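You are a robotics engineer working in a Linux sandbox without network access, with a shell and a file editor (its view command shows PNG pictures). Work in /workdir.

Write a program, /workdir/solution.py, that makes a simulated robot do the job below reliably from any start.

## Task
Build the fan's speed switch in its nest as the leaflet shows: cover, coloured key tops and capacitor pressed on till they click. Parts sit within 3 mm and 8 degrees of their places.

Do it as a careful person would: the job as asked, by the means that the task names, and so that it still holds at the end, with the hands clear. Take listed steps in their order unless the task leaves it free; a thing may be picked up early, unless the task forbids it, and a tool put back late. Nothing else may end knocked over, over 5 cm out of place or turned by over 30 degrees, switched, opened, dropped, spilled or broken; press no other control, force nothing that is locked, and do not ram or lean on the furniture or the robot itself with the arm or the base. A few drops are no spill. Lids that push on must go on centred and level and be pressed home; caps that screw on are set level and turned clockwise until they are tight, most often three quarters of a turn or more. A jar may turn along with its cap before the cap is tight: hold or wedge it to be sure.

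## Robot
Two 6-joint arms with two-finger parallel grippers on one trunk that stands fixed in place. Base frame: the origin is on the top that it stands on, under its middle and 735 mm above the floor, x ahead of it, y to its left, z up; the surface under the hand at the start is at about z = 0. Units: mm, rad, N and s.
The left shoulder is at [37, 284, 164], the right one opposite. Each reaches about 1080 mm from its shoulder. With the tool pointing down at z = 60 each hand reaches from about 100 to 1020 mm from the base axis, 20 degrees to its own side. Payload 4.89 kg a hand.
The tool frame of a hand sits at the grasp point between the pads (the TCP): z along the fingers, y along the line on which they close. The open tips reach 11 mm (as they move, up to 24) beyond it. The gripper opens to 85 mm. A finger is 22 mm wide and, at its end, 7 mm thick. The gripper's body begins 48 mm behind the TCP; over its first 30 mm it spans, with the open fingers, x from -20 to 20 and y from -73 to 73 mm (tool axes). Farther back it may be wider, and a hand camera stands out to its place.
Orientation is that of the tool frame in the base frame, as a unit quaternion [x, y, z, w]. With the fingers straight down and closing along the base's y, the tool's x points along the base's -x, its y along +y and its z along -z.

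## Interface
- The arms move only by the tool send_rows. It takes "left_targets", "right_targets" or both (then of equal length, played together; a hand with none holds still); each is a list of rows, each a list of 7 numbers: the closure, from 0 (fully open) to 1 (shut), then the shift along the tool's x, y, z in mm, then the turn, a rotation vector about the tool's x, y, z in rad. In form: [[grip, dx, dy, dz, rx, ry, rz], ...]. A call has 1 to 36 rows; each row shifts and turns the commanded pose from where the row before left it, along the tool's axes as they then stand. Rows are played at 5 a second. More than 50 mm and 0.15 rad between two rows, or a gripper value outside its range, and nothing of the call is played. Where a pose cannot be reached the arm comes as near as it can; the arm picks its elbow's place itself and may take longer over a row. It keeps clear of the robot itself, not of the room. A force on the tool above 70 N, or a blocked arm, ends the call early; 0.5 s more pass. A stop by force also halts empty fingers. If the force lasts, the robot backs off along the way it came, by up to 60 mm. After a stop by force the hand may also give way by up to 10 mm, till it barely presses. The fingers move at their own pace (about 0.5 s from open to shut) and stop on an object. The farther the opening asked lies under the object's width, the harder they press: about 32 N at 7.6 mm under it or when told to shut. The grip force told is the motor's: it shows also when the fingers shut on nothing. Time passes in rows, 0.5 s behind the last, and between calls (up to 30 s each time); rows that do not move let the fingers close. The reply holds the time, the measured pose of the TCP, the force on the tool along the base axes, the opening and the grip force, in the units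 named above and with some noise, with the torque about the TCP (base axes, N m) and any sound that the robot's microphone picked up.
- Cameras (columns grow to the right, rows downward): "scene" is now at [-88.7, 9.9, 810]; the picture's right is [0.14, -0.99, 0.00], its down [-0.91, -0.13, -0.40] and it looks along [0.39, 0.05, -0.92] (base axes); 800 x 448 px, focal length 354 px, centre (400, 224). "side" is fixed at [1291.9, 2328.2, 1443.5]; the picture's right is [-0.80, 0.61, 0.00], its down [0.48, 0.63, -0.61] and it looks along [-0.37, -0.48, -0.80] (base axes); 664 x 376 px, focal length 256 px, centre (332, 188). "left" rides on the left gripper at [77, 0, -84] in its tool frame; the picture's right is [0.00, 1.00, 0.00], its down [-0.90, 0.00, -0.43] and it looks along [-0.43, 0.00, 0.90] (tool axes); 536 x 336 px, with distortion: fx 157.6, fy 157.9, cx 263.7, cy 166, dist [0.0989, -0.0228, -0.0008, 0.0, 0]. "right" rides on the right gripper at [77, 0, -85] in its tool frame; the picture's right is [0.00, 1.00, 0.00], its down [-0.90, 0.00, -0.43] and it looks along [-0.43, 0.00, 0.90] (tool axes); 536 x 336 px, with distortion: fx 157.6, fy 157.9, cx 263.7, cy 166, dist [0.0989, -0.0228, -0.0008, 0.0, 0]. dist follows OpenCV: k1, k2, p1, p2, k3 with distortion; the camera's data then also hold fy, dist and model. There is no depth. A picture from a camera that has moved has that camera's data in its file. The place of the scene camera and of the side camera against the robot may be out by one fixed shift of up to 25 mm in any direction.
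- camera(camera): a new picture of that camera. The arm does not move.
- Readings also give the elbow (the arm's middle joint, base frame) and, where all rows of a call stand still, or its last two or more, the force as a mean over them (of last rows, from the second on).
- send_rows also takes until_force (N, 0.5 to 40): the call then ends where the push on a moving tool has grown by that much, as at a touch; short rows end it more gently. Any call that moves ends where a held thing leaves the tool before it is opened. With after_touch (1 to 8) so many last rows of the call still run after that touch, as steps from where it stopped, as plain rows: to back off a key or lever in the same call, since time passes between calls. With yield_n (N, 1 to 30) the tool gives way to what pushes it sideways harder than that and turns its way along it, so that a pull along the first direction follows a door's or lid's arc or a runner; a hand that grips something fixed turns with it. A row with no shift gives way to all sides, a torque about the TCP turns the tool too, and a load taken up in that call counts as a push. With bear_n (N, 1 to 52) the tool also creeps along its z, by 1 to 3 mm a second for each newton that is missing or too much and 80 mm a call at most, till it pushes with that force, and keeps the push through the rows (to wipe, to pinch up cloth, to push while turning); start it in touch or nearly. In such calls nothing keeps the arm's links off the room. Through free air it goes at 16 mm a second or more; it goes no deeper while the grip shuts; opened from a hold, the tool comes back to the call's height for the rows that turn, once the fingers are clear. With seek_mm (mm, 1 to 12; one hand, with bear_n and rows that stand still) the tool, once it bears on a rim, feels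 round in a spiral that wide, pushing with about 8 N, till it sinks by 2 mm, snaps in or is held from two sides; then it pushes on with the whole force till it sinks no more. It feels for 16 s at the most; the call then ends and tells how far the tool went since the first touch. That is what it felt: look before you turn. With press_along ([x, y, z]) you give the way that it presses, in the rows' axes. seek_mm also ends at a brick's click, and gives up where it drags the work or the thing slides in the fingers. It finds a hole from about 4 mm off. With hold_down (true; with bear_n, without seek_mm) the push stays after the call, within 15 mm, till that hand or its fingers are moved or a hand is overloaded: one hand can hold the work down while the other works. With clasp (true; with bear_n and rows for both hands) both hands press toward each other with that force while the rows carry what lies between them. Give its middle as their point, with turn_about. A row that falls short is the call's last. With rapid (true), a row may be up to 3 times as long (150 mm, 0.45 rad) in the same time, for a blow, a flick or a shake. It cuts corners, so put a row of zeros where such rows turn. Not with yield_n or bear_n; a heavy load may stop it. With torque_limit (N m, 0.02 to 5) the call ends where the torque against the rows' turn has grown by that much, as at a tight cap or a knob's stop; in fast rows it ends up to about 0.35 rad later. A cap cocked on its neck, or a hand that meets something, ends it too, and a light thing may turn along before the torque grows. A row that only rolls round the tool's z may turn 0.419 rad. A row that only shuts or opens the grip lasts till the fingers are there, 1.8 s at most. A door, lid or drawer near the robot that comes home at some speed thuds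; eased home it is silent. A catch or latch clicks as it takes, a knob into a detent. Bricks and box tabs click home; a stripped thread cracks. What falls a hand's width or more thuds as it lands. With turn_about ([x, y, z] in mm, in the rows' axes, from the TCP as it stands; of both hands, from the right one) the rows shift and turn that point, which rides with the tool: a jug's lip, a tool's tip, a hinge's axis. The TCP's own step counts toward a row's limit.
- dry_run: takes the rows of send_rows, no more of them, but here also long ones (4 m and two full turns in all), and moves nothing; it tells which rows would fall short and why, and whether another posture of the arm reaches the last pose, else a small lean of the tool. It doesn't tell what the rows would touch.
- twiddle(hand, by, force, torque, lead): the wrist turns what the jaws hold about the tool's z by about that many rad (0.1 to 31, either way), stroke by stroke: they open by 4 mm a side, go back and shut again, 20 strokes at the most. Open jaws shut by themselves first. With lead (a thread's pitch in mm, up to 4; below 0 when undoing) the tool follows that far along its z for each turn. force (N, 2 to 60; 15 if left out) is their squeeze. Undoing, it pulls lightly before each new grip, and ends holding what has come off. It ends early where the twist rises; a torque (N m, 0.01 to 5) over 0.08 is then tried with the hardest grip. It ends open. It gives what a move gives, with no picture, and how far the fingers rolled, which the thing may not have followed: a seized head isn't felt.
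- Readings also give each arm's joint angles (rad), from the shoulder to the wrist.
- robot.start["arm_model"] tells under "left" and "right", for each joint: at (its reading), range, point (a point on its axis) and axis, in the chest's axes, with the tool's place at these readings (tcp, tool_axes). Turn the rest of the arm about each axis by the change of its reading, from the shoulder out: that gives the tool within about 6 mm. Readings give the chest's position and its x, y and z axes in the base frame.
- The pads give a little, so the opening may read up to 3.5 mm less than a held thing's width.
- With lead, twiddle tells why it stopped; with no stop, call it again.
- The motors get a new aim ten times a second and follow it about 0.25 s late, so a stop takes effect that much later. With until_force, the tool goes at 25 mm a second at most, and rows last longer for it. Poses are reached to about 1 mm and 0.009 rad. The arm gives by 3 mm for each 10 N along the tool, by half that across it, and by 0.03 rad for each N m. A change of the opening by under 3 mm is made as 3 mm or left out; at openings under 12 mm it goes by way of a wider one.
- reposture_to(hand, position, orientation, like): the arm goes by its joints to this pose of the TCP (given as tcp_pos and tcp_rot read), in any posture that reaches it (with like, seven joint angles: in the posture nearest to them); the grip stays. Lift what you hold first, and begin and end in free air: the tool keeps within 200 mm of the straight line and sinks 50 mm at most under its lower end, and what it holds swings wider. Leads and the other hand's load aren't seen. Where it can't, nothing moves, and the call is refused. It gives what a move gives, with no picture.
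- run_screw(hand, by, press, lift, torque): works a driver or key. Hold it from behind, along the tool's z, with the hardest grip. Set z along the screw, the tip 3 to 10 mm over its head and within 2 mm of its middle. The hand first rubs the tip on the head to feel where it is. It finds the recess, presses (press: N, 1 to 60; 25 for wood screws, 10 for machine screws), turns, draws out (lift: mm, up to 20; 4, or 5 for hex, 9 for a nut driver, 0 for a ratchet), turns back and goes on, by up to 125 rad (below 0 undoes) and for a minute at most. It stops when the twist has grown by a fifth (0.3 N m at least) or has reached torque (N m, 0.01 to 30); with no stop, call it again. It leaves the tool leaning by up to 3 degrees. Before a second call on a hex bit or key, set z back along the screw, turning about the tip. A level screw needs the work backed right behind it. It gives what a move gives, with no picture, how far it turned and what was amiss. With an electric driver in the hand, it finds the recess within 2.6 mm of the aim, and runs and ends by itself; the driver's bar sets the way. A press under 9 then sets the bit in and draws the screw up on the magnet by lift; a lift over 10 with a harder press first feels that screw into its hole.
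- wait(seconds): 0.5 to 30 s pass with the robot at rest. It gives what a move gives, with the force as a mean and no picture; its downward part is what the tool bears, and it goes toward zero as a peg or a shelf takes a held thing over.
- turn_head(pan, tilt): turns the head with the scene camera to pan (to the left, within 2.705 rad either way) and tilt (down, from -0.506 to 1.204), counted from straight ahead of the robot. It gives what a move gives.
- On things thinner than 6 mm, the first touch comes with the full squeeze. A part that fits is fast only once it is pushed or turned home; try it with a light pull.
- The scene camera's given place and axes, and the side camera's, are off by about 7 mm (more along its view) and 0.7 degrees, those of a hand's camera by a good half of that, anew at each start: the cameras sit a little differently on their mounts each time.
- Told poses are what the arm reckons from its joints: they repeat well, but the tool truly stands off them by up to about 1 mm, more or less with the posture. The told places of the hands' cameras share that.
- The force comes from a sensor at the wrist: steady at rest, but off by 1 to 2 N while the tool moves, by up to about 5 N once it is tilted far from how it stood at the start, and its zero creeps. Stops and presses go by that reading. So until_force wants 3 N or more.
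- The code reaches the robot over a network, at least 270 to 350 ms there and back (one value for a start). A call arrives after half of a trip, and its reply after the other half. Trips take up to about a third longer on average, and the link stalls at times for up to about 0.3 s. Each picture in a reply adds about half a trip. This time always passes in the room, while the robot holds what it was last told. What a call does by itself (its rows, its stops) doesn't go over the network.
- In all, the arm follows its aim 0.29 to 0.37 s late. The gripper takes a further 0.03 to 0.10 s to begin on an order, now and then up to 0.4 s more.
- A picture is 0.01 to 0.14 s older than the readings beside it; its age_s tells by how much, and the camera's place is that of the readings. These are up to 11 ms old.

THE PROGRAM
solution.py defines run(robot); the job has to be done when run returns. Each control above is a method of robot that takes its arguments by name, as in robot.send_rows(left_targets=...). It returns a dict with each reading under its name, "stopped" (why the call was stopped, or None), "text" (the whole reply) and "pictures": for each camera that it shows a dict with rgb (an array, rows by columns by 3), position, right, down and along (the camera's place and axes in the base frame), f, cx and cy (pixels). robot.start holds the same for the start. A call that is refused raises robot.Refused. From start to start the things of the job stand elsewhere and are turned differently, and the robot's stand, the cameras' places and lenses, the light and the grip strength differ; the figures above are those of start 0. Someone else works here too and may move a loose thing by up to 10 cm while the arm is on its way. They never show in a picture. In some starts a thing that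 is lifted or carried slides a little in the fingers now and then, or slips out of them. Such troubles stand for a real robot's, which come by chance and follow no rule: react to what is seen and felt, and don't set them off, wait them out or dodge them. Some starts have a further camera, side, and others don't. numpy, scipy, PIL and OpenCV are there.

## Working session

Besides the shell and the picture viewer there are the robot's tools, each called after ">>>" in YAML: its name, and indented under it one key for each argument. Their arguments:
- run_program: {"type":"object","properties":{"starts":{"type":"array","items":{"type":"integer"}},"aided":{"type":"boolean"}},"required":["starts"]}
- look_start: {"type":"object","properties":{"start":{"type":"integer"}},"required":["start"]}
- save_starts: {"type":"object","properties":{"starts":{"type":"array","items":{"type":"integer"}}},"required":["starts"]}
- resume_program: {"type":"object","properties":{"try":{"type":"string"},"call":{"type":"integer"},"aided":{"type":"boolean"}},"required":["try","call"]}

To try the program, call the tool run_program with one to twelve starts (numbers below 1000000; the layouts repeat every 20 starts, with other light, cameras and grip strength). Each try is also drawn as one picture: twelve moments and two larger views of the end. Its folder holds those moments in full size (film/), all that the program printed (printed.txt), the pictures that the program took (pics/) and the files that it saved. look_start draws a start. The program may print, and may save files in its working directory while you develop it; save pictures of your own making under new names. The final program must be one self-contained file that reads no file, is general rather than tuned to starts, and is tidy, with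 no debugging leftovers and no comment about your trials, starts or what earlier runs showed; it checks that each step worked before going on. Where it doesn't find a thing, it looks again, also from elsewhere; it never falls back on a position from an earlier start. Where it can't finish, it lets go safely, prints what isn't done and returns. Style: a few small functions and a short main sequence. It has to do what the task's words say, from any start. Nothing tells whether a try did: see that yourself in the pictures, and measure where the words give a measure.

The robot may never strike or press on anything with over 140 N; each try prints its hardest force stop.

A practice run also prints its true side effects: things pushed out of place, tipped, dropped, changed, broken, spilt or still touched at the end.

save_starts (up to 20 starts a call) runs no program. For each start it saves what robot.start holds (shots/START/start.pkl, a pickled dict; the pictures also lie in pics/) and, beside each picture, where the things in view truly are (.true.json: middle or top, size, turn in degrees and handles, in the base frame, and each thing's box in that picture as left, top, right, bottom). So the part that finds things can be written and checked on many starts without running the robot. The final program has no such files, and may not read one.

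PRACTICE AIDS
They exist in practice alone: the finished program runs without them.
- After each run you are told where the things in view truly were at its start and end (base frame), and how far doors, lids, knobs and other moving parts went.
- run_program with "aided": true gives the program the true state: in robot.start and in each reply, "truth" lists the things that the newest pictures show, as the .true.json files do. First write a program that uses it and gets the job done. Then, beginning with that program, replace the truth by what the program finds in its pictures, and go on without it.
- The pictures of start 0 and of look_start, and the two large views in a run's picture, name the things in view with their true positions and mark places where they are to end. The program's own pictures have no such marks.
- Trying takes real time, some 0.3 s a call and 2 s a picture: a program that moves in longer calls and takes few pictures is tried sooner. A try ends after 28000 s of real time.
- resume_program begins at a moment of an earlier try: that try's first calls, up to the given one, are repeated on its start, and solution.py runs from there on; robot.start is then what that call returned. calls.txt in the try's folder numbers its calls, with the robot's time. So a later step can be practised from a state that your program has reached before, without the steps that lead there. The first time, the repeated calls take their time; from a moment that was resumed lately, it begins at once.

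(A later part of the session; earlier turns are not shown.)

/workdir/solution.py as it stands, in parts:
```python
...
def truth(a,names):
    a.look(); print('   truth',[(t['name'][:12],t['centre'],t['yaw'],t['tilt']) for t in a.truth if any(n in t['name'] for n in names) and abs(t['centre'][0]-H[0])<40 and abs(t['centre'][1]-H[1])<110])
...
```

View /workdir/tmp/m0.png

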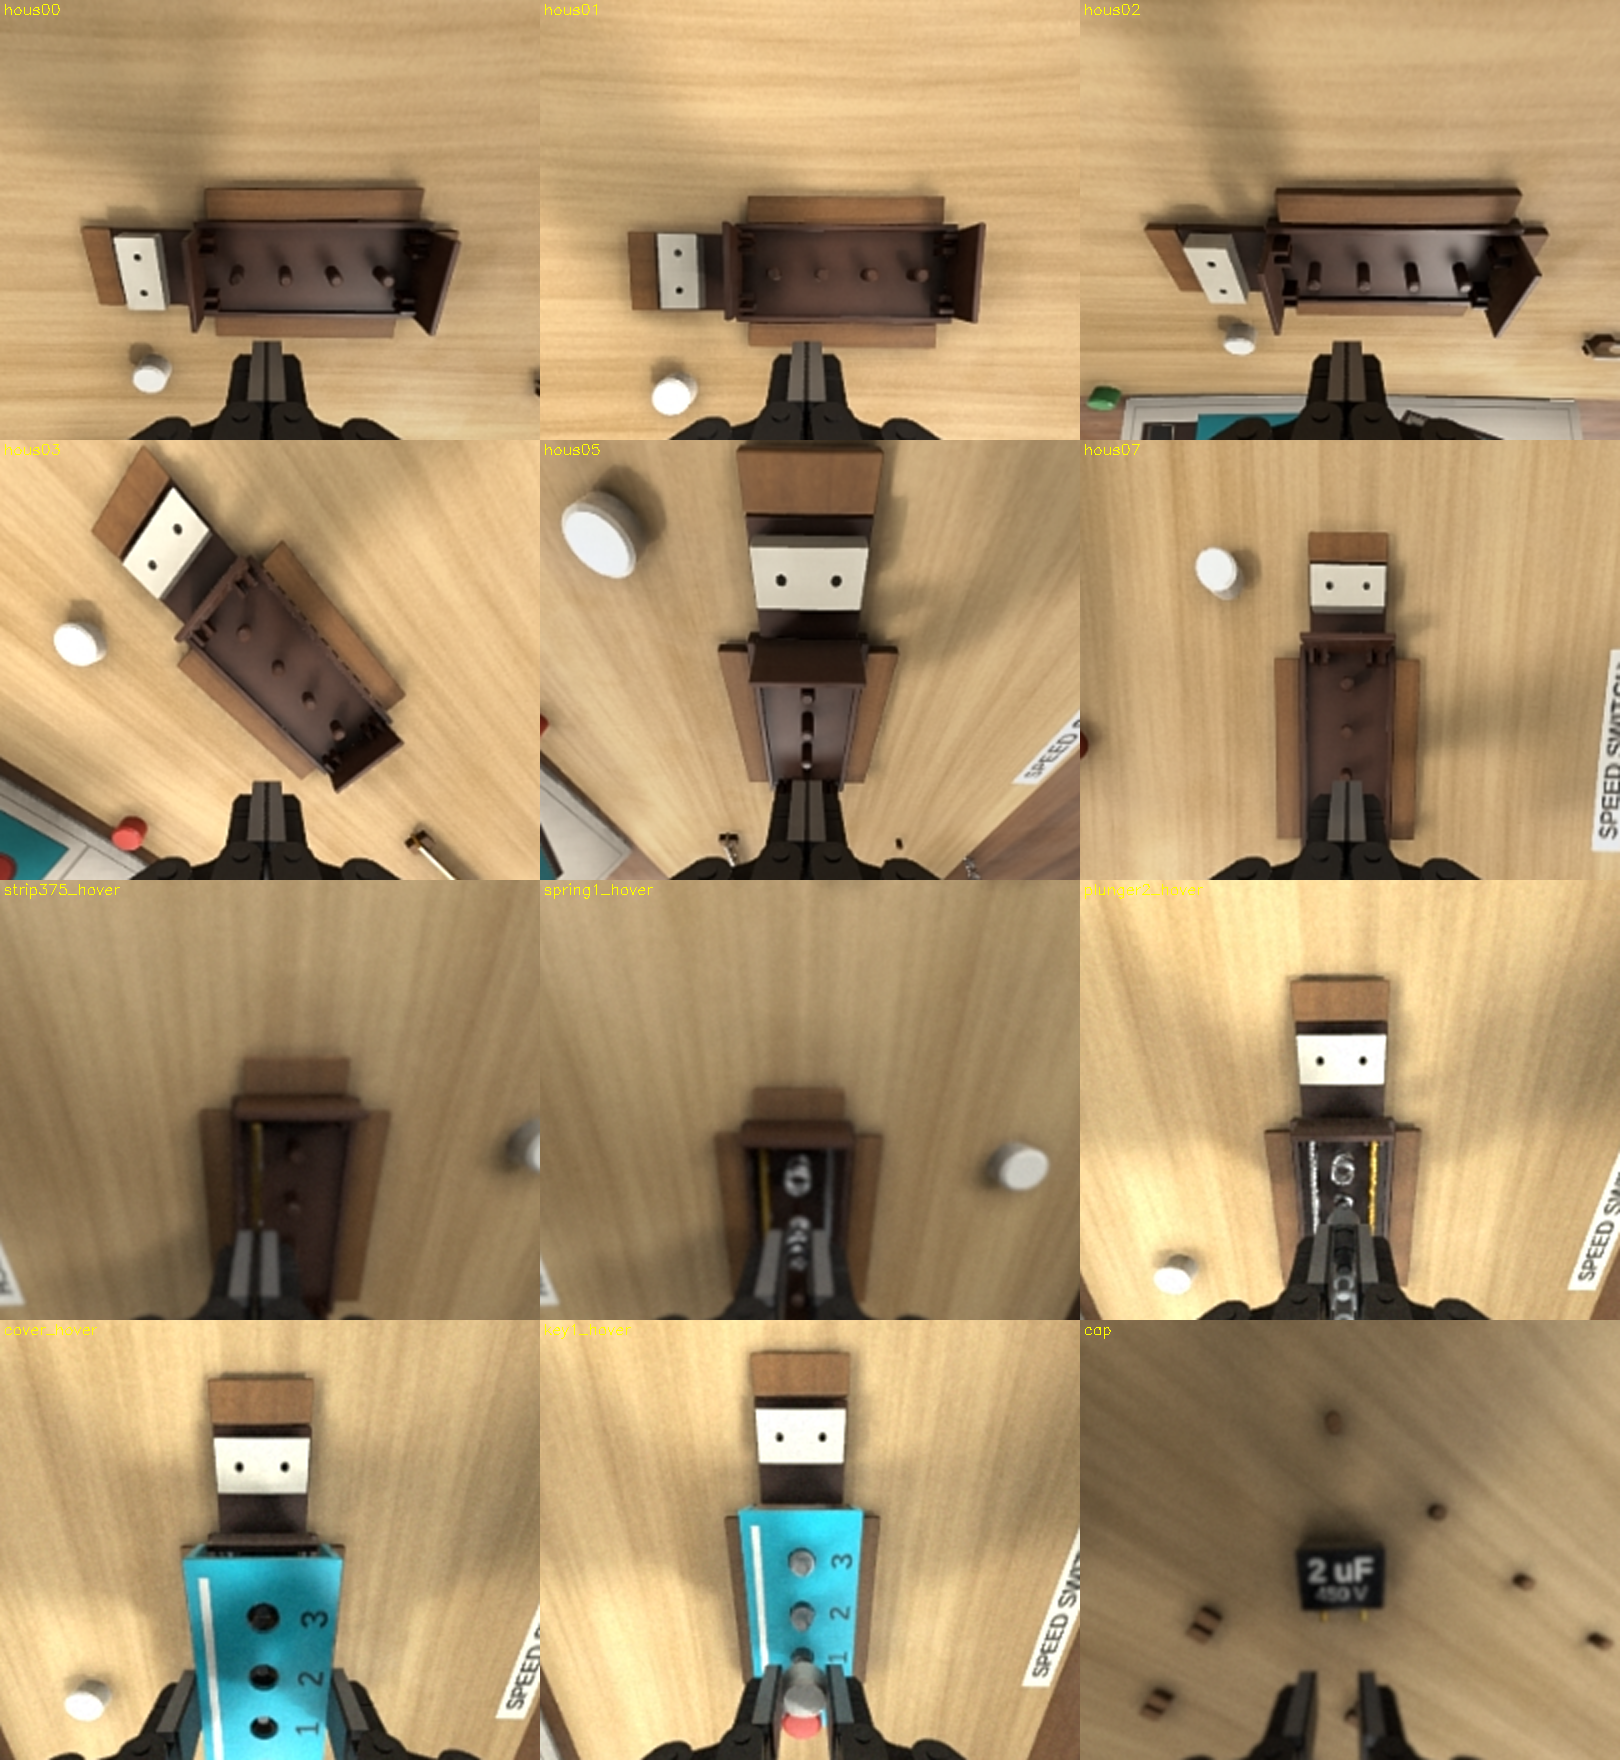

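```bash
cd /workdir; tail -n +81 runs/009_start16/solution.py | cut -c1-220; tail -n +81 runs/010_start16/solution.py | cut -c1-220; tail -n +61 runs/008_start10/solution.py | cut -c1-220; python3 -c "
import pickle,numpy as np
T=pickle.load(open('tmp/truth.pkl','rb'))
for L in range(20):
    b=[t for t in T[L] if 'board' in t['name']][0]['centre']
    print(L,b,[(tuple(int(x) for x in np.subtract(t['centre'],b)[:2]),t['yaw']) for t in T[L] if t['name'] in('latch bar','contact strip')], set(t['name'] for t in T[L])-set(t['name'] for t in T[12]))
"
```

```text
    a.go([p[0],p[1],100],T); a.fine(p+[0,0,5]); a.go(p); release(a,gap)
def run(robot):
    L, R = Arm(robot,'left'), Arm(robot,'right')
    for a,s in ((L,1),(R,-1)):
        a.go([a.p[0],a.p[1],max(a.p[2],330)]); a.go([400,s*380,300],down())
    T=down(-90)
    for x,dx in ((375,-14.5),(430,14.5)):
        pick(L,[x,240,19],T,16,24.4); insert(L,H+[dx,0,23+24.4],T,14,f'strip{x}'); release(L,7); truth(L,['strip','bar'])
    for i,xy in enumerate([(297,-25),(252,372),(221,302),(222,275)]):
        if i: stage(L,xy,31,19,24,(290,30)); xy=(290,30)
        pick(L,[*xy,28],T,24,24.3); insert(L,H+[0,36-24*i,32+24.3],T,17,f'spring{i}'); release(L,16); truth(L,['spring'])
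    park(L); T=down(90)
    for i,xy in enumerate([(294,-164),(307,-119),(223,-157),(271,-232)]):
        pick(R,[*xy,29],T,24,24.3); insert(R,H+[0,36-24*i,30+17+24.3],T,13,f'plunger{i}'); release(R,16); truth(R,['plunger','spring'])
    R.go(aim(H+[0,0,40],130,down(0,-35),-10),down(0,-35)); R.look('side')
    a.go([p[0],p[1],100],T); a.fine(p+[0,0,5]); a.go(p); release(a,gap)
def run(robot):
    L, R = Arm(robot,'left'), Arm(robot,'right')
    R.go([340,-50,130],down(0))
    # cover yaw -162 -> -90: +72
    pick(R,[455,-251,28],down(18),70,21); T=down(90)
    R.go([R.cp[0],R.cp[1],115]); R.go([360,50,115],T); p=H+[0,0,22+16+21]; R.fine(p+[0,0,22]); R.look('cover_hover'); f0=R.rest()
    R.go(p+[0,0,-6],step=1.5,until_force=5); st(R,'cover touch'); truth(R,['cover','plunger'])
    for k in range(8):
        r=R.go(R.cp+[0,0,-1.5]); st(R,'press'); 
        if R.f[2]-f0[2]>30: break
    truth(R,['cover','plunger','spring']); R.go(R.p); release(R,70); truth(R,['cover','plunger','spring'])
    for i,xy in enumerate([(375,-120),(460,86),(356,-253),(354,-305)]):
        pick(R,[*xy,15],T,32,24); p=H+[0,36-24*i,65+3+24]
        R.go([R.cp[0],R.cp[1],110]); R.go([p[0],p[1],110]); R.fine(p+[0,0,3]); R.look(f'key{i}_hover'); f0=R.rest()
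        R.go(p+[0,0,-14],step=1.5,until_force=4); st(R,'key touch')
        if i<2:
          for k in range(9):
            r=R.go(R.cp+[0,0,-1.5]); st(R,'press'); 
            if R.f[2]-f0[2]>25: break
        else:
            R.go(R.cp+[0,0,-20],step=1.5,until_force=25); st(R,'pressed')
        R.go(R.p); release(R,26); truth(R,['key top'])
    R.go(aim(H+[0,0,40],130,down(0,-35),-10),down(0,-35)); R.look('side'); truth(R,['key','cover'])
    park(R)
    L.go([400,235,120],down(35)); L.go([321+30,235+20,70]); L.look('cap')
def run(robot):
    L, R = Arm(robot,'left'), Arm(robot,'right')
    for a,s in ((L,1),(R,-1)):
        a.go([a.p[0],a.p[1],max(a.p[2],330)]); a.grip=0.97; a.go([400,s*380,300],down())
    for a,s in ((L,1),(R,-1)):
        for i,(x,y,pitch) in enumerate([(400,330,8),(225,330,22),(215,110,15),(400,110,8)]):
            T=down(0,pitch); a.go(np.array([x,s*y,235])-T@[77,0,-84],T); a.look(f'{a.name}{i}')
        a.go([400,s*380,300],down())
0 [310.0, 0.0, 11.0] [((70, 190), -90.0), ((15, 190), -90.0)] set()
1 [360.0, 50.0, 11.0] [((70, 190), -90.0), ((15, 190), -90.0)] set()
2 [310.0, 0.0, 11.0] [((70, 190), -90.0), ((15, 190), -90.0)] set()
3 [310.0, 0.0, 11.0] [((70, 190), -90.0), ((15, 190), -90.0)] set()
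4 [360.0, 0.0, 11.0] [((70, 190), -90.0), ((15, 190), -90.0)] set()
5 [310.0, 0.0, 11.0] [((70, 190), -90.0), ((15, 190), -90.0)] set()
6 [310.0, -50.0, 11.0] [((70, 190), -90.0), ((15, 190), -90.0)] set()
7 [360.0, -50.0, 11.0] [((70, 190), -90.0), ((15, 190), -90.0)] set()
8 [360.0, 0.0, 11.0] [((70, 190), -90.0), ((15, 190), -90.0)] set()
9 [360.0, -50.0, 11.0] [((70, 190), -90.0), ((15, 190), -90.0)] set()
10 [360.0, 50.0, 11.0] [((70, 190), -90.0), ((15, 190), -90.0)] set()
11 [360.0, 0.0, 11.0] [((70, 190), -90.0), ((15, 190), -90.0)] set()
12 [360.0, -50.0, 11.0] [((70, 190), -90.0), ((15, 190), -90.0)] set()
13 [360.0, 50.0, 11.0] [((70, 190), -90.0), ((15, 190), -90.0)] set()
14 [360.0, 50.0, 11.0] [((70, 190), -90.0), ((15, 190), -90.0)] set()
15 [360.0, -50.0, 11.0] [((70, 190), -90.0), ((15, 190), -90.0)] set()
16 [360.0, 50.0, 11.0] [((70, 190), -90.0), ((15, 190), -90.0)] set()
17 [360.0, 50.0, 11.0] [((70, 190), -90.0), ((15, 190), -90.0)] set()
18 [360.0, 50.0, 11.0] [((70, 190), -90.0), ((15, 190), -90.0)] set()
19 [310.0, 0.0, 11.0] [((70, 190), -90.0), ((15, 190), -90.0)] set()
```

```bash
mkdir -p /workdir/src && cd /workdir && cat > src/10_base.py <<'EOF'
"""Builds the fan's speed switch in its nest, guided by the two hand cameras and by touch.

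Lengths are in mm and angles in degrees. A tool pose is the point between the shut fingertips
with a yaw and a pitch; at yaw 0 and pitch 0 the fingers point down and close along y.
"""
from collections import namedtuple

import cv2
import numpy as np
from scipy.optimize import least_squares
from scipy.spatial.transform import Rotation

UP = np.array([0.0, 0.0, 1.0])
TIP = 24.4              # the shut fingertips' reach beyond the TCP
BOARD_TOP = 12.0
SOCKET_HOLES = np.array([[-9.0, -82.0, 27.0], [9.0, -82.0, 27.0]])      # in the housing's frame

Pose = namedtuple("Pose", "tip yaw pitch")


class Failed(Exception):
    """The job cannot go on."""


def turn(axis, angle):
    return Rotation.from_euler(axis, angle, degrees=True).as_matrix()


def heading(yaw):
    return turn("z", yaw)[:, 0]


def azimuth(vector):
    return np.degrees(np.arctan2(vector[1], vector[0]))


def wrap(angle):
    return (angle + 180) % 360 - 180


def tool_axes(pose):
    return turn("z", pose.yaw) @ np.diag([-1.0, 1.0, -1.0]) @ turn("y", pose.pitch)


def tcp_of(pose):
    return pose.tip - TIP * tool_axes(pose)[:, 2]


def at_height(pose, z):
    return pose._replace(tip=np.array([pose.tip[0], pose.tip[1], z]))


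class Frame:
    """An upright frame: the housing's, with its origin on the table under the housing's middle."""

    def __init__(self, origin, yaw):
        self.origin, self.yaw = np.array(origin, float), yaw

    def world(self, points):
        return np.asarray(points, float) @ turn("z", self.yaw).T + self.origin

    def local(self, points):
        return (np.asarray(points, float) - self.origin) @ turn("z", self.yaw)


EOF
cat > src/20_arm.py <<'EOF'
# ---------------------------------------------------------------- the arms

class Arm:
    """One arm with its gripper and camera. `pose` is what it was last told, `tip` where it is."""

    def __init__(self, robot, name):
        self.robot, self.name = robot, name
        self.side = 1 if name == "left" else -1
        self.base = np.array([60.0, 420.0 * self.side, 0.0])
        self.heard = ""
        self.read(robot.start)
        self.pose = self.measured_pose()
        self.opening = self.gap
        self.mount = None       # the camera's place and tilt on the hand
        self.site = None        # the housing's frame as this arm sees it

    def read(self, reply):
        self.tcp = np.array(reply[self.name + "_tcp_pos"], float)
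        self.axes = Rotation.from_quat(reply[self.name + "_tcp_rot"]).as_matrix()
        self.tip = self.tcp + TIP * self.axes[:, 2]
        self.force = np.array(reply[self.name + "_ft_force"], float)
        self.gap = reply[self.name + "_finger_gap"]

    def measured_pose(self):
        yaw = azimuth(self.axes[:, 1]) - 90
        return Pose(self.tip, wrap(yaw), np.degrees(np.arcsin(self.axes[2, 0])))

    def rows(self, poses, stride=40.0, swing=8.0):
        """Rows that lead from the commanded pose through the given ones."""
        rows, last = [], self.pose
        for goal in poses:
            start, shift = last, np.linalg.norm(tcp_of(goal) - tcp_of(last))
            angle = np.hypot(goal.yaw - last.yaw, goal.pitch - last.pitch)
            count = int(max(1, np.ceil(shift / stride), np.ceil(angle / swing)))
            for share in np.arange(1, count + 1) / count:
                step = Pose(*(a + share * (b - a) for a, b in zip(start, goal)))
                back = tool_axes(last).T
                spin = Rotation.from_matrix(back @ tool_axes(step)).as_rotvec()
                rows.append([1 - self.opening / 85, *(back @ (tcp_of(step) - tcp_of(last))), *spin])
                last = step
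        return [[float(value) for value in row] for row in rows]

    def send(self, rows, **options):
        reply = self.robot.send_rows(**{self.name + "_targets": rows}, **options)
        self.read(reply)
        self.heard += " ".join(line for line in reply["text"].splitlines() if line.startswith("heard"))
        return reply

    def move(self, *poses, stride=40.0, **options):
        """Goes through the poses; False if the arm was stopped on the way."""
        rows = self.rows(poses, stride)
        for first in range(0, len(rows), 36):
            if self.send(rows[first:first + 36], **options)["stopped"]:
                turning = any(pose[1:] != self.pose[1:] for pose in poses)
                self.pose = self.resume_pose() if turning else self.pose._replace(tip=self.tip)
                return False
        self.pose = poses[-1]
        return True

    def resume_pose(self):
        pose = self.measured_pose()
        return pose._replace(yaw=self.pose.yaw + wrap(pose.yaw - self.pose.yaw))

    def can_reach(self, *poses):
        rows = self.rows(poses, stride=120.0, swing=30.0)
        try:
            return "every row is in reach" in self.robot.dry_run(**{self.name + "_targets": rows})["text"]
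        except self.robot.Refused:
            return False

    def jaws(self, opening):
        self.opening = opening
        self.move(self.pose)

    def look(self):
        view = View(self.robot.camera(camera=self.name)["pictures"][self.name], self.tcp, self.tip)
        if self.mount is None:
            self.mount = view.told_mount()
        return view.mounted(self.mount)


EOF
cat > src/30_view.py <<'EOF'
# ---------------------------------------------------------------- pictures

class View:
    """A hand camera's picture, with the log of its colours and the place it was taken from."""

    def __init__(self, picture, tcp, tip):
        self.picture, self.tcp, self.tip = picture, tcp, tip
        self.told_axes = Rotation.from_matrix(np.array([picture[key] for key in ("right", "down", "along")]).T).as_matrix()
        self.log = np.log(picture["rgb"].astype(np.float32) + 8)
        self.focal = np.array([picture["f"], picture.get("fy", picture["f"])])
        self.centre = np.array([picture["cx"], picture["cy"]])
        self.distortion = np.array(picture.get("dist", [0] * 5), float)

    def told_mount(self):
        return np.r_[(self.picture["position"] - self.tcp) @ self.told_axes, 0, 0, 0]

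    def mounted(self, mount):
        self.origin = self.tcp + self.told_axes @ mount[:3]
        self.axes = self.told_axes @ Rotation.from_rotvec(mount[3:], degrees=True).as_matrix()
        return self

    def pixel(self, points):
        seen = (points - self.origin) @ self.axes
        x, y = (np.clip(seen[..., i] / np.maximum(seen[..., 2], 1), -1.9, 1.9) for i in (0, 1))
        k1, k2, p1, p2, k3 = self.distortion
        r2 = np.minimum(x * x + y * y, 3.6)
        gain = 1 + r2 * (k1 + r2 * (k2 + r2 * k3))
        bent = np.stack([x * gain + 2 * p1 * x * y + p2 * (r2 + 2 * x * x),
                         y * gain + 2 * p2 * x * y + p1 * (r2 + 2 * y * y)], -1)
        return bent * self.focal + self.centre

    def sample(self, image, points):
        """The image's values where a two-dimensional array of points shows."""
        return cv2.remap(image, self.pixel(points).astype(np.float32), None, cv2.INTER_CUBIC)


def plane_grid(centre, yaw, size, step):
    """Points of a level rectangle; the first index runs along its x, the second along its y."""
    x, y = (np.arange(-round(side / 2 / step), round(side / 2 / step) + 1) * step for side in size)
    flat = np.stack(np.broadcast_arrays(x[:, None], y[None, :], 0.0), -1)
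    return flat @ turn("z", yaw).T + centre


def peak(scores):
    """The place of an array's greatest value, to a fraction of an index."""
    best = np.array(np.unravel_index(scores.argmax(), scores.shape))
    place = best.astype(float)
    for axis, step in enumerate(np.eye(scores.ndim, dtype=int)):
        if 0 < best[axis] < scores.shape[axis] - 1:
            low, top, high = (scores[tuple(best + k * step)] for k in (-1, 0, 1))
            place[axis] += 0.5 * (high - low) / max(2 * top - low - high, 1e-9)
    return place


# ---------------------------------------------------------------- finding the housing

def spot_housing(view, around):
    """The housing's rough frame in a picture and how well its top view matches."""
    x, y = np.moveaxis(plane_grid(np.zeros(3), 0, (100, 220), 2.0), -1, 0)[:2]
    sketch = np.zeros(x.shape, np.float32)
    sketch[(abs(x) < 38) & (abs(y) < 49) | (abs(x) < 19) & (y > -108) & (y < 68)] = -0.6
    sketch[(abs(x) < 25) & (abs(y) < 56) | (abs(x) < 19) & (y > -95) & (y < 0)] = -1.3
    sketch[(abs(x) < 18) & (abs(y + 82) < 9)] = 0.4
    best = (-1.0, None)
    for yaw in range(-180, 180, 4):
        grid = plane_grid(np.array([*around[:2], 24.0]), yaw, (420, 540), 2.0)
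        match = cv2.matchTemplate(view.sample(view.log[..., 1], grid), sketch, cv2.TM_CCOEFF_NORMED)
        if match.max() > best[0]:
            row, column = np.unravel_index(match.argmax(), match.shape)
            best = (match.max(), Frame(grid[row + len(x) // 2, column + x.shape[1] // 2] * [1, 1, 0], yaw))
    return best


def socket_holes(view, site, reach=9.0):
    """The pixels of the socket's two holes, or None where they do not show."""
    step = 0.25
    grid = plane_grid(site.world(SOCKET_HOLES.mean(0)), site.yaw, (40 + 2 * reach, 24 + 2 * reach), step)
    bright = view.sample(np.exp(view.log).mean(2), grid)
    dents = cv2.morphologyEx(bright, cv2.MORPH_BLACKHAT, cv2.getStructuringElement(cv2.MORPH_ELLIPSE, (33, 33)))
    dents = cv2.GaussianBlur(dents, (0, 0), 1.2 / step) / bright.max()
    ground = cv2.blur(bright, (41, 41)) / bright.max()
    half, slack, edge = round(9 / step), round(1.5 / step), round(11 / step)
    spread = cv2.dilate(dents * ground ** 2, np.ones((2 * slack + 1,) * 2))
    pairs = np.minimum(np.roll(spread, half, 0), np.roll(spread, -half, 0))[edge + half:-edge - half, edge:-edge]
    row, column = np.array(np.unravel_index(cv2.blur(pairs, (slack, slack)).argmax(), pairs.shape)) + [edge + half, edge]
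    found = []
    for top in (row - half - 2 * slack, row + half - 2 * slack):
        window = dents[top:top + 4 * slack + 1, column - 2 * slack:column + 2 * slack + 1]
        along, across = peak(window) * step
        found.append(grid[top, column - 2 * slack] + turn("z", site.yaw) @ [along, across, 0])
        if window.max() < 0.04:
            return None
    return view.pixel(np.array(found)) if abs(np.linalg.norm(found[1] - found[0]) - 18) < 1.5 else None


def calibrate(views, site, mount):
    """The camera's true mount and the socket's place, from the holes in several pictures."""
    seen = [(view, socket_holes(view, site)) for view in views]
    seen = [(view, holes) for view, holes in seen if holes is not None]

    def misfit(guess):
        holes = Frame(guess[6:9], guess[9]).world(SOCKET_HOLES)
        errors = [(view.mounted(guess[:6]).pixel(holes) - pixels).ravel() for view, pixels in seen]
        return np.concatenate(errors + [(guess[:6] - mount) * [0.02, 0.02, 0.02, 0.15, 0.15, 0.15]])

    if len(seen) < 5:
        return None
    fit = least_squares(misfit, np.r_[mount, site.origin, site.yaw], loss="cauchy", f_scale=0.3)
    if np.median(abs(fit.fun)) > 0.4:
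        return None
    mount, site = fit.x[:6], Frame(fit.x[6:9], fit.x[9])
    return mount, square_up([view.mounted(mount) for view in views], site)


def square_up(views, site):
    """Turns the frame about the socket until the nest's long edges run along it."""
    yaws = site.yaw + np.arange(-3, 3.01, 0.25)
    sharpness = np.zeros(len(yaws))
    for view in views:
        for index, yaw in enumerate(yaws):
            grid = plane_grid(site.world([0, 0, 20]), yaw, (100, 80), 0.25)
            if view.shows(grid[::100, ::80]):
                profile = view.sample(view.log[..., 1], grid).mean(1)
                sharpness[index] += np.sum(np.diff(profile) ** 2)
    yaw = yaws[0] + 0.25 * peak(sharpness)[0]
    socket = SOCKET_HOLES.mean(0)
    return Frame(site.world(socket) - turn("z", yaw) @ socket, yaw)


EOF
cat > /tmp/collect.py <<'EOF'
import pickle
def run(robot):
    arms=[Arm(robot,n) for n in ('left','right')]
    for a in arms:
        a.opening=2.0
        a.move(at_height(a.pose,max(a.pose.tip[2],310)),Pose(np.array([400,380.*a.side,280]),0,0))
    out={}
    for a in arms:
        a.move(Pose(np.array([370,0,200.]),0,8)); v=a.look()
        sc,site=spot_housing(v,[340,0]); print(a.name,sc,site.origin,site.yaw)
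        vs=[v]
        for yaw,pitch,along,side,z in [(0,0,50,82,85),(0,-25,10,0,70),(0,25,30,-50,60),(-90,0,70,50,80),(-90,0,-10,0,75),(45,0,40,0,60),(90,0,-10,0,65),(90,0,82,0,80),(90,0,135,0,80)]:
            p=site.world([0,-82,z])+turn('z',yaw)@[along,side,0]
            P=Pose(p,yaw,pitch)
            if not a.can_reach(P): print('no',a.name,P); continue
            a.move(at_height(P,max(a.pose.tip[2],z,85)),P); vs.append(a.look())
        out[a.name]=[(v.picture,v.tcp,v.tip) for v in vs]
        a.move(at_height(a.pose,120),Pose(np.array([400,380.*a.side,280]),0,0))
    pickle.dump(out,open('cal.pkl','wb'))
EOF
cat src/10_base.py src/20_arm.py src/30_view.py /tmp/collect.py > solution.py; python3 -c "import solution"
```

```text
(no output)
```

>>> run_program:
  starts: [16,15,6,0,3,10]
  aided: true

```text
start 16: the program ran to its end; ended at 77 s after 62 calls; force stops 0; side effects: none; picture: runs/013_start16/film.png
truly, at the start (base frame, mm): latch bar middle [430.0, 240.0, 19.0], turned -90.0 degrees; contact strip middle [375.0, 240.0, 19.0], turned -90.0 degrees; key plunger middle [307.0, -119.0, 29.0], turned 167.0 degrees; red key top middle [375.0, -120.0, 19.0], turned 35.0 degrees; white key top middle [460.0, 86.0, 19.0], turned 102.0 degrees; yellow key top middle [356.0, -253.0, 19.0], turned 73.0 degrees; green key top middle [354.0, -305.0, 19.0], turned -150.0 degrees; switch cover middle [455.0, -251.0, 25.0], turned -162.0 degrees; run capacitor middle [321.0, 235.0, 20.0], turned 35.0 degrees; speed switch leaflet middle [636.0, 41.0, 133.0], turned -90.0 degrees; switch housing middle [360.0, 30.0, 29.0], turned -90.0 degrees; speed switch board middle [360.0, 50.0, 11.0], turned -90.0 degrees
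truly, at the end (base frame, mm): latch bar middle [430.0, 240.0, 19.0], turned -90.0 degrees; contact strip middle [375.0, 240.0, 19.0], turned -90.0 degrees; key spring middle [252.0, 372.0, 24.0], turned 89.0 degrees; key plunger middle [294.0, -164.0, 29.0], turned -37.0 degrees; key plunger middle [307.0, -119.0, 29.0], turned 167.0 degrees; key spring middle [297.0, -25.0, 24.0], turned 0.0 degrees; key plunger middle [223.0, -157.0, 29.0], turned -58.0 degrees; key plunger middle [271.0, -232.0, 29.0], turned 11.0 degrees; red key top middle [375.0, -120.0, 19.0], turned 35.0 degrees; white key top middle [460.0, 86.0, 19.0], turned 102.0 degrees; yellow key top middle [356.0, -253.0, 19.0], turned 73.0 degrees; green key top middle [354.0, -305.0, 19.0], turned -150.0 degrees; switch cover middle [455.0, -251.0, 25.0], turned -162.0 degrees; run capacitor middle [321.0, 235.0, 20.0], turned 35.0 degrees; speed switch board middle [360.0, 50.0, 11.0], turned -90.0 degrees
left 0.8611479 [360.  46.   0.] 0
right 0.8685049 [358.  48.   0.] 0

start 15: the program ran to its end; ended at 77 s after 62 calls; force stops 0; side effects: none; picture: runs/013_start15/film.png
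truly, at the start (base frame, mm): latch bar middle [430.0, 140.0, 19.0], turned -90.0 degrees; contact strip middle [375.0, 140.0, 19.0], turned -90.0 degrees; key plunger middle [288.0, -168.0, 29.0], turned -76.0 degrees; key spring middle [288.0, 108.0, 24.0], turned -54.0 degrees; key plunger middle [208.0, -200.0, 29.0], turned -93.0 degrees; key plunger middle [207.0, -329.0, 29.0], turned -19.0 degrees; red key top middle [473.0, -179.0, 19.0], turned -77.0 degrees; white key top middle [428.0, -260.0, 19.0], turned 140.0 degrees; yellow key top middle [425.0, -302.0, 19.0], turned -165.0 degrees; green key top middle [383.0, -316.0, 19.0], turned -126.0 degrees; switch cover middle [369.0, -442.0, 25.0], turned -151.0 degrees; run capacitor middle [381.0, 377.0, 17.0], turned 90.0 degrees; speed switch leaflet middle [632.0, -50.0, 133.0], turned -90.0 degrees; speed switch board middle [360.0, -50.0, 11.0], turned -90.0 degrees; switch housing middle [360.0, -70.0, 29.0], turned -90.0 degrees
truly, at the end (base frame, mm): latch bar middle [430.0, 140.0, 19.0], turned -90.0 degrees; contact strip middle [375.0, 140.0, 19.0], turned -90.0 degrees; key spring middle [206.0, 304.0, 24.0], turned 126.0 degrees; key plunger middle [288.0, -168.0, 29.0], turned -76.0 degrees; key plunger middle [174.0, -297.0, 7.0], turned 124.0 degrees; key spring middle [288.0, 108.0, 24.0], turned -54.0 degrees; key plunger middle [208.0, -200.0, 29.0], turned -93.0 degrees; key plunger middle [207.0, -329.0, 29.0], turned -19.0 degrees; red key top middle [473.0, -179.0, 19.0], turned -77.0 degrees; white key top middle [428.0, -260.0, 19.0], turned 140.0 degrees; yellow key top middle [425.0, -302.0, 19.0], turned -165.0 degrees; green key top middle [383.0, -316.0, 19.0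], turned -126.0 degrees; switch cover middle [369.0, -442.0, 25.0], turned -151.0 degrees; run capacitor middle [381.0, 377.0, 17.0], turned 90.0 degrees; switch housing middle [360.0, -70.0, 29.0], turned -90.0 degrees; speed switch board middle [360.0, -50.0, 11.0], turned -90.0 degrees
left 0.9032771 [356. -50.   0.] 0
right 0.90003747 [358. -50.   0.] 0

start 6: the program ran to its end; ended at 81 s after 62 calls; force stops 0; side effects: none; picture: runs/013_start6/film.png
truly, at the start (base frame, mm): latch bar middle [380.0, 140.0, 19.0], turned -90.0 degrees; contact strip middle [325.0, 140.0, 19.0], turned -90.0 degrees; key plunger middle [232.0, -368.0, 29.0], turned 125.0 degrees; key plunger middle [136.0, -297.0, 17.0], turned 75.0 degrees; key plunger middle [141.0, -191.0, 17.0], turned -167.0 degrees; key plunger middle [171.0, -376.0, 29.0], turned -173.0 degrees; red key top middle [396.0, -175.0, 19.0], turned 159.0 degrees; white key top middle [417.0, -6.0, 19.0], turned 142.0 degrees; yellow key top middle [327.0, -424.0, 19.0], turned -91.0 degrees; green key top middle [291.0, -436.0, 19.0], turned -49.0 degrees; switch cover middle [385.0, -340.0, 25.0], turned 110.0 degrees; run capacitor middle [400.0, 241.0, 20.0], turned -27.0 degrees; speed switch leaflet middle [582.0, -50.0, 133.0], turned -90.0 degrees; switch housing middle [310.0, -70.0, 29.0], turned -90.0 degrees; speed switch board middle [310.0, -50.0, 11.0], turned -90.0 degrees
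truly, at the end (base frame, mm): latch bar middle [380.0, 140.0, 19.0], turned -90.0 degrees; contact strip middle [325.0, 140.0, 19.0], turned -90.0 degrees; key plunger middle [232.0, -368.0, 29.0], turned 125.0 degrees; key spring middle [235.0, 117.0, 24.0], turned 98.0 degrees; key plunger middle [141.0, -191.0, 17.0], turned -167.0 degrees; key spring middle [140.0, 174.0, 12.0], turned -44.0 degrees; red key top middle [396.0, -175.0, 19.0], turned 159.0 degrees; white key top middle [417.0, -6.0, 19.0], turned 142.0 degrees; yellow key top middle [327.0, -424.0, 19.0], turned -91.0 degrees; green key top middle [291.0, -436.0, 19.0], turned -49.0 degrees; switch cover middle [385.0, -340.0, 25.0], turned 110.0 degrees; run capacitor middle [400.0, 241.0, 20.0], turned -27.0 degrees; switch housing middle [310.0, -70.0, 29.0], turned -90.0 degrees; speed switch leaflet middle [582.0, -50.0, 133.0], turned -90.0 degrees
left 0.91705287 [314. -44.   0.] 0
right 0.90757906 [310. -56.   0.] 0

start 0: the program ran to its end; ended at 82 s after 62 calls; force stops 0; side effects: none; picture: runs/013_start0/film.png
truly, at the start (base frame, mm): latch bar middle [380.0, 190.0, 19.0], turned -90.0 degrees; contact strip middle [325.0, 190.0, 19.0], turned -90.0 degrees; key plunger middle [250.0, -172.0, 29.0], turned 89.0 degrees; key plunger middle [192.0, -260.0, 29.0], turned 62.0 degrees; key plunger middle [133.0, -248.0, 17.0], turned 116.0 degrees; key plunger middle [198.0, -384.0, 29.0], turned 132.0 degrees; red key top middle [459.0, -2.0, 19.0], turned -1.0 degrees; white key top middle [374.0, -89.0, 19.0], turned 12.0 degrees; yellow key top middle [402.0, -308.0, 19.0], turned -100.0 degrees; green key top middle [461.0, -220.0, 19.0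], turned -9.0 degrees; switch cover middle [341.0, -296.0, 25.0], turned 78.0 degrees; run capacitor middle [392.0, 305.0, 20.0], turned 9.0 degrees; speed switch leaflet middle [586.0, -13.0, 133.0], turned -89.0 degrees; switch housing middle [310.0, -20.0, 29.0], turned -90.0 degrees; speed switch board middle [310.0, 0.0, 11.0], turned -90.0 degrees
truly, at the end (base frame, mm): latch bar middle [380.0, 190.0, 19.0], turned -90.0 degrees; contact strip middle [325.0, 190.0, 19.0], turned -90.0 degrees; key plunger middle [250.0, -172.0, 29.0], turned 89.0 degrees; key plunger middle [192.0, -260.0, 29.0], turned 62.0 degrees; key plunger middle [133.0, -248.0, 17.0], turned 116.0 degrees; key spring middle [132.0, 220.0, 12.0], turned -159.0 degrees; key plunger middle [198.0, -384.0, 29.0], turned 132.0 degrees; red key top middle [459.0, -2.0, 19.0], turned -1.0 degrees; white key top middle [374.0, -89.0, 19.0], turned 12.0 degrees; yellow key top middle [402.0, -308.0, 19.0], turned -100.0 degrees; green key top middle [461.0, -220.0, 19.0], turned -9.0 degrees; switch cover middle [341.0, -296.0, 25.0], turned 78.0 degrees; run capacitor middle [392.0, 305.0, 20.0], turned 9.0 degrees
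left 0.91552305 [310.   4.   0.] 0
right 0.901005 [306.   0.   0.] 0

start 3: the program ran to its end; ended at 84 s after 62 calls; force stops 0; side effects: none; picture: runs/013_start3/film.png
truly, at the start (base frame, mm): latch bar middle [380.0, 190.0, 19.0], turned -90.0 degrees; contact strip middle [325.0, 190.0, 19.0], turned -90.0 degrees; key plunger middle [240.0, -126.0, 29.0], turned 6.0 degrees; key plunger middle [131.0, -179.0, 17.0], turned 72.0 degrees; key plunger middle [186.0, -171.0, 29.0], turned 167.0 degrees; key plunger middle [223.0, -357.0, 29.0], turned -173.0 degrees; red key top middle [404.0, -51.0, 19.0], turned -139.0 degrees; white key top middle [451.0, -33.0, 19.0], turned -55.0 degrees; yellow key top middle [341.0, -377.0, 19.0], turned 134.0 degrees; green key top middle [316.0, -261.0, 19.0], turned 150.0 degrees; switch cover middle [385.0, -220.0, 25.0], turned -90.0 degrees; run capacitor middle [324.0, 392.0, 20.0], turned -36.0 degrees; speed switch leaflet middle [582.0, 0.0, 133.0], turned -90.0 degrees; switch housing middle [310.0, -20.0, 29.0], turned -90.0 degrees; speed switch board middle [310.0, 0.0, 11.0], turned -90.0 degrees
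truly, at the end (base frame, mm): latch bar middle [380.0, 190.0, 19.0], turned -90.0 degrees; contact strip middle [325.0, 190.0, 19.0], turned -90.0 degrees; key spring middle [173.0, 355.0, 24.0], turned -171.0 degrees; key plunger middle [240.0, -126.0, 29.0], turned 6.0 degrees; key plunger middle [131.0, -179.0, 17.0], turned 72.0 degrees; key plunger middle [186.0, -171.0, 29.0], turned 167.0 degrees; key plunger middle [223.0, -357.0, 29.0], turned -173.0 degrees; red key top middle [404.0, -51.0, 19.0], turned -139.0 degrees; white key top middle [451.0, -33.0, 19.0], turned -55.0 degrees; yellow key top middle [341.0, -377.0, 19.0], turned 134.0 degrees; green key top middle [316.0, -261.0, 19.0], turned 150.0 degrees; switch cover middle [385.0, -220.0, 25.0], turned -90.0 degrees; run capacitor middle [324.0, 392.0, 20.0], turned -36.0 degrees
left 0.90036017 [308.  -4.   0.] 0
right 0.8775349 [308.  -4.   0.] 0

start 10: the program ran to its end; ended at 78 s after 62 calls; force stops 0; side effects: none; picture: runs/013_start10/film.png
truly, at the start (base frame, mm): latch bar middle [430.0, 240.0, 19.0], turned -90.0 degrees; contact strip middle [375.0, 240.0, 19.0], turned -90.0 degrees; key plunger middle [184.0, -149.0, 17.0], turned 151.0 degrees; key plunger middle [170.0, -178.0, 7.0], turned 57.0 degrees; key plunger middle [265.0, -105.0, 29.0], turned -2.0 degrees; red key top middle [457.0, -44.0, 19.0], turned -146.0 degrees; white key top middle [385.0, -102.0, 19.0], turned 76.0 degrees; yellow key top middle [364.0, -254.0, 19.0], turned -61.0 degrees; green key top middle [370.0, -317.0, 19.0], turned -126.0 degrees; switch cover middle [450.0, -183.0, 25.0], turned 76.0 degrees; run capacitor middle [334.0, 350.0, 20.0],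 turned 151.0 degrees; speed switch leaflet middle [632.0, 50.0, 133.0], turned -90.0 degrees; switch housing middle [360.0, 30.0, 29.0], turned -90.0 degrees; speed switch board middle [360.0, 50.0, 11.0], turned -90.0 degrees
truly, at the end (base frame, mm): latch bar middle [430.0, 240.0, 19.0], turned -90.0 degrees; contact strip middle [375.0, 240.0, 19.0], turned -90.0 degrees; key plunger middle [184.0, -149.0, 17.0], turned 151.0 degrees; key plunger middle [170.0, -178.0, 7.0], turned 57.0 degrees; key spring middle [185.0, 251.0, 12.0], turned -173.0 degrees; key plunger middle [265.0, -105.0, 29.0], turned -2.0 degrees; key plunger middle [218.0, -295.0, 29.0], turned 53.0 degrees; red key top middle [457.0, -44.0, 19.0], turned -146.0 degrees; white key top middle [385.0, -102.0, 19.0], turned 76.0 degrees; yellow key top middle [364.0, -254.0, 19.0], turned -61.0 degrees; green key top middle [370.0, -317.0, 19.0], turned -126.0 degrees; switch cover middle [450.0, -183.0, 25.0], turned 76.0 degrees; run capacitor middle [334.0, 350.0, 20.0], turned 151.0 degrees; speed switch board middle [360.0, 50.0, 11.0], turned -90.0 degrees
left 0.8685319 [362.  52.   0.] 0
right 0.84644103 [358.  52.   0.] 0
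```

```bash
cd /workdir; python3 - <<'EOF'
import re
s=open('src/30_view.py').read()
s=s.replace('''    def sample(self, image, points):''','''    def unhidden(self, pixels):
        """Which of the pixels lie in the picture and clear of the shut fingers."""
        u, v = np.moveaxis(pixels, -1, 0)
        height, width = self.log.shape[:2]
        tip_u, tip_v = self.pixel(self.tip)
        return (u > 1) & (u < width - 2) & (v > 1) & (v < tip_v - 13 + np.clip(1.2 * (abs(u - tip_u) - 16), 0, 30))

    def shows(self, points):
        return self.unhidden(self.pixel(points)).all()

    def sample(self, image, points):''')
open('src/30_view.py','w').write(s)
EOF
cat > tmp/tcal.py <<'EOF'
import pickle,glob,time,sys
for f in ['src/10_base.py','src/20_arm.py','src/30_view.py']: exec(open(f).read())
np.set_printoptions(suppress=True,precision=2,linewidth=160)
T=pickle.load(open('tmp/truth.pkl','rb'))
for d in sorted(glob.glob('runs/013_*')):
    L=int(d.split('start')[1])%20; b=np.array([t for t in T[L] if 'board' in t['name']][0]['centre'])*[1,1,0]
    D=pickle.load(open(d+'/cal.pkl','rb'))
    for n in D:
        vs=[View(*x) for x in D[n]]; m=vs[0].told_mount(); [v.mounted(m) for v in vs]
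        t=time.time(); sc,site=spot_housing(vs[0],[340,0]); t1=time.time()
        hs=[socket_holes(v,site) for v in vs[1:]]
        r=calibrate(vs[1:],site,m)
        if r is None: print(d,n,'FAIL',[h is not None for h in hs]); continue
        mm,s=r
        res=np.array([np.abs(v.mounted(mm).pixel(s.world(SOCKET_HOLES))-h).max() if h is not None else -1 for v,h in zip(vs[1:],hs)])
        print(L,n[0],'dm',mm-m,'site',s.origin-b,'%.2f'%s.yaw,'res',res,'%.1f %.1f'%(t1-t,time.time()-t1))
EOF
python3 tmp/tcal.py
```

```text
0 l dm [-2.96  1.76 -5.09  0.42  0.19  0.02] site [ 0.21 -0.3   0.25] 0.05 res [ 0.11  0.06  0.27  0.12  0.15  0.15  0.14  0.14 -1.  ] 0.6 2.4
0 r dm [-1.69  2.25 -0.86 -0.16  0.83 -0.29] site [ 0.13 -0.12  0.15] 0.01 res [ 0.16  0.08  0.16  0.13  0.07  0.45  0.2   0.11 -1.  ] 0.4 1.4
10 l dm [-4.52  1.02 -1.89  0.95  0.48 -0.2 ] site [ 0.57  0.14 -0.33] 0.08 res [ 0.2   0.1   0.05  0.12  0.21  0.36  0.1   0.18 -1.  ] 0.4 1.6
10 r dm [-3.41  1.37 -2.79  0.22  0.52 -0.04] site [-0.5  -0.36 -0.14] 0.03 res [ 0.13  0.14  0.1   0.16  0.13  0.32  0.14  0.08 -1.  ] 0.4 2.0
15 l dm [ 0.15  2.87 -1.37  0.15  0.02  0.67] site [0.62 0.04 0.89] -0.08 res [ 0.37  0.13  0.11  0.17  0.2   0.13  0.26  0.05 -1.  ] 0.5 1.4
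15 r dm [-1.65  1.68  3.32  0.41 -0.04 -0.47] site [-0.15 -0.31  0.81] -0.06 res [ 0.1   0.13  0.07  0.1   0.13  0.14  0.16  0.03 -1.  ] 0.4 1.6
16 l dm [ 2.42  0.09  1.23  0.65  0.6  -0.29] site [0.23 0.04 0.07] -0.10 res [0.06 0.46 0.14 0.13 0.25 0.15 0.22 0.15 2.14] 0.4 1.6
16 r dm [ 0.65  1.96 -5.23  0.1   0.59  0.69] site [0.68 0.22 0.91] 0.01 res [0.35 0.21 0.08 0.11 0.12 0.28 0.21 0.13 0.16] 0.4 2.0
3 l dm [ 1.77 -1.49  2.57 -0.53  0.51 -0.19] site [0.39 0.12 0.57] 0.11 res [ 0.15  0.03  0.14  0.16  0.11  0.08  0.25  0.18 -1.  ] 0.4 1.7
3 r dm [-1.1  -0.86  8.43  0.04  0.85  0.39] site [ 0.79  0.22 -0.36] 0.08 res [ 0.18  0.24  0.16  0.11  0.13  0.12  0.81  0.16 -1.  ] 0.4 2.0
6 l dm [-2.84 -3.87 -8.97 -0.25  0.12 -0.35] site [-0.16  0.05  0.4 ] 0.08 res [0.07 0.11 0.16 0.18 0.24 0.09 0.18 0.18 2.9 ] 0.4 1.8
6 r dm [-0.73  2.16  1.33  0.72  1.14  0.94] site [ 0.4   0.04 -0.16] -0.14 res [ 0.13  0.24  0.1   0.25  0.35  0.36 -1.    0.27  0.26] 0.5 1.9
```

```bash
cd /workdir; cat > tmp/maps.py <<'EOF'
import pickle,glob,time,sys
for f in ['src/10_base.py','src/20_arm.py','src/30_view.py']: exec(open(f).read())
def load(L,n):
    d=pickle.load(open(f'runs/00{7 if L<10 else 8}_start{L}/{n}.pkl','rb')); v=View(d['pic'],d['p'],d['p']+TIP*d['R'][:,2]); return v.mounted(v.told_mount())
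def med(x,k=41):
    q=np.clip(x*80+128,0,255).astype(np.uint8); return (cv2.medianBlur(q,k).astype(np.float32)-128)/80
rows=[]
for L,n in [(16,'left1'),(2,'left1'),(6,'left0'),(15,'left0'),(10,'right2'),(4,'right1')]:
    v=load(L,n); g=cv2.GaussianBlur(v.log[...,2]-v.log[...,0],(0,0),.7); g=g-med(g)
    l=v.log[...,1]-5; l=l-med(l)
    u=np.stack(np.meshgrid(np.arange(536),np.arange(336)),-1); ok=v.unhidden(u)
    a=np.clip(128+g*250,0,255)*ok; b=np.clip(128+l*150,0,255)*ok
    rows.append(np.hstack([v.picture['rgb'][...,::-1],np.dstack([a]*3),np.dstack([b]*3)])[:215])
cv2.imwrite('tmp/m0.png',np.vstack(rows).astype(np.uint8))
EOF
python3 tmp/maps.py
```

```text
(no output)
```

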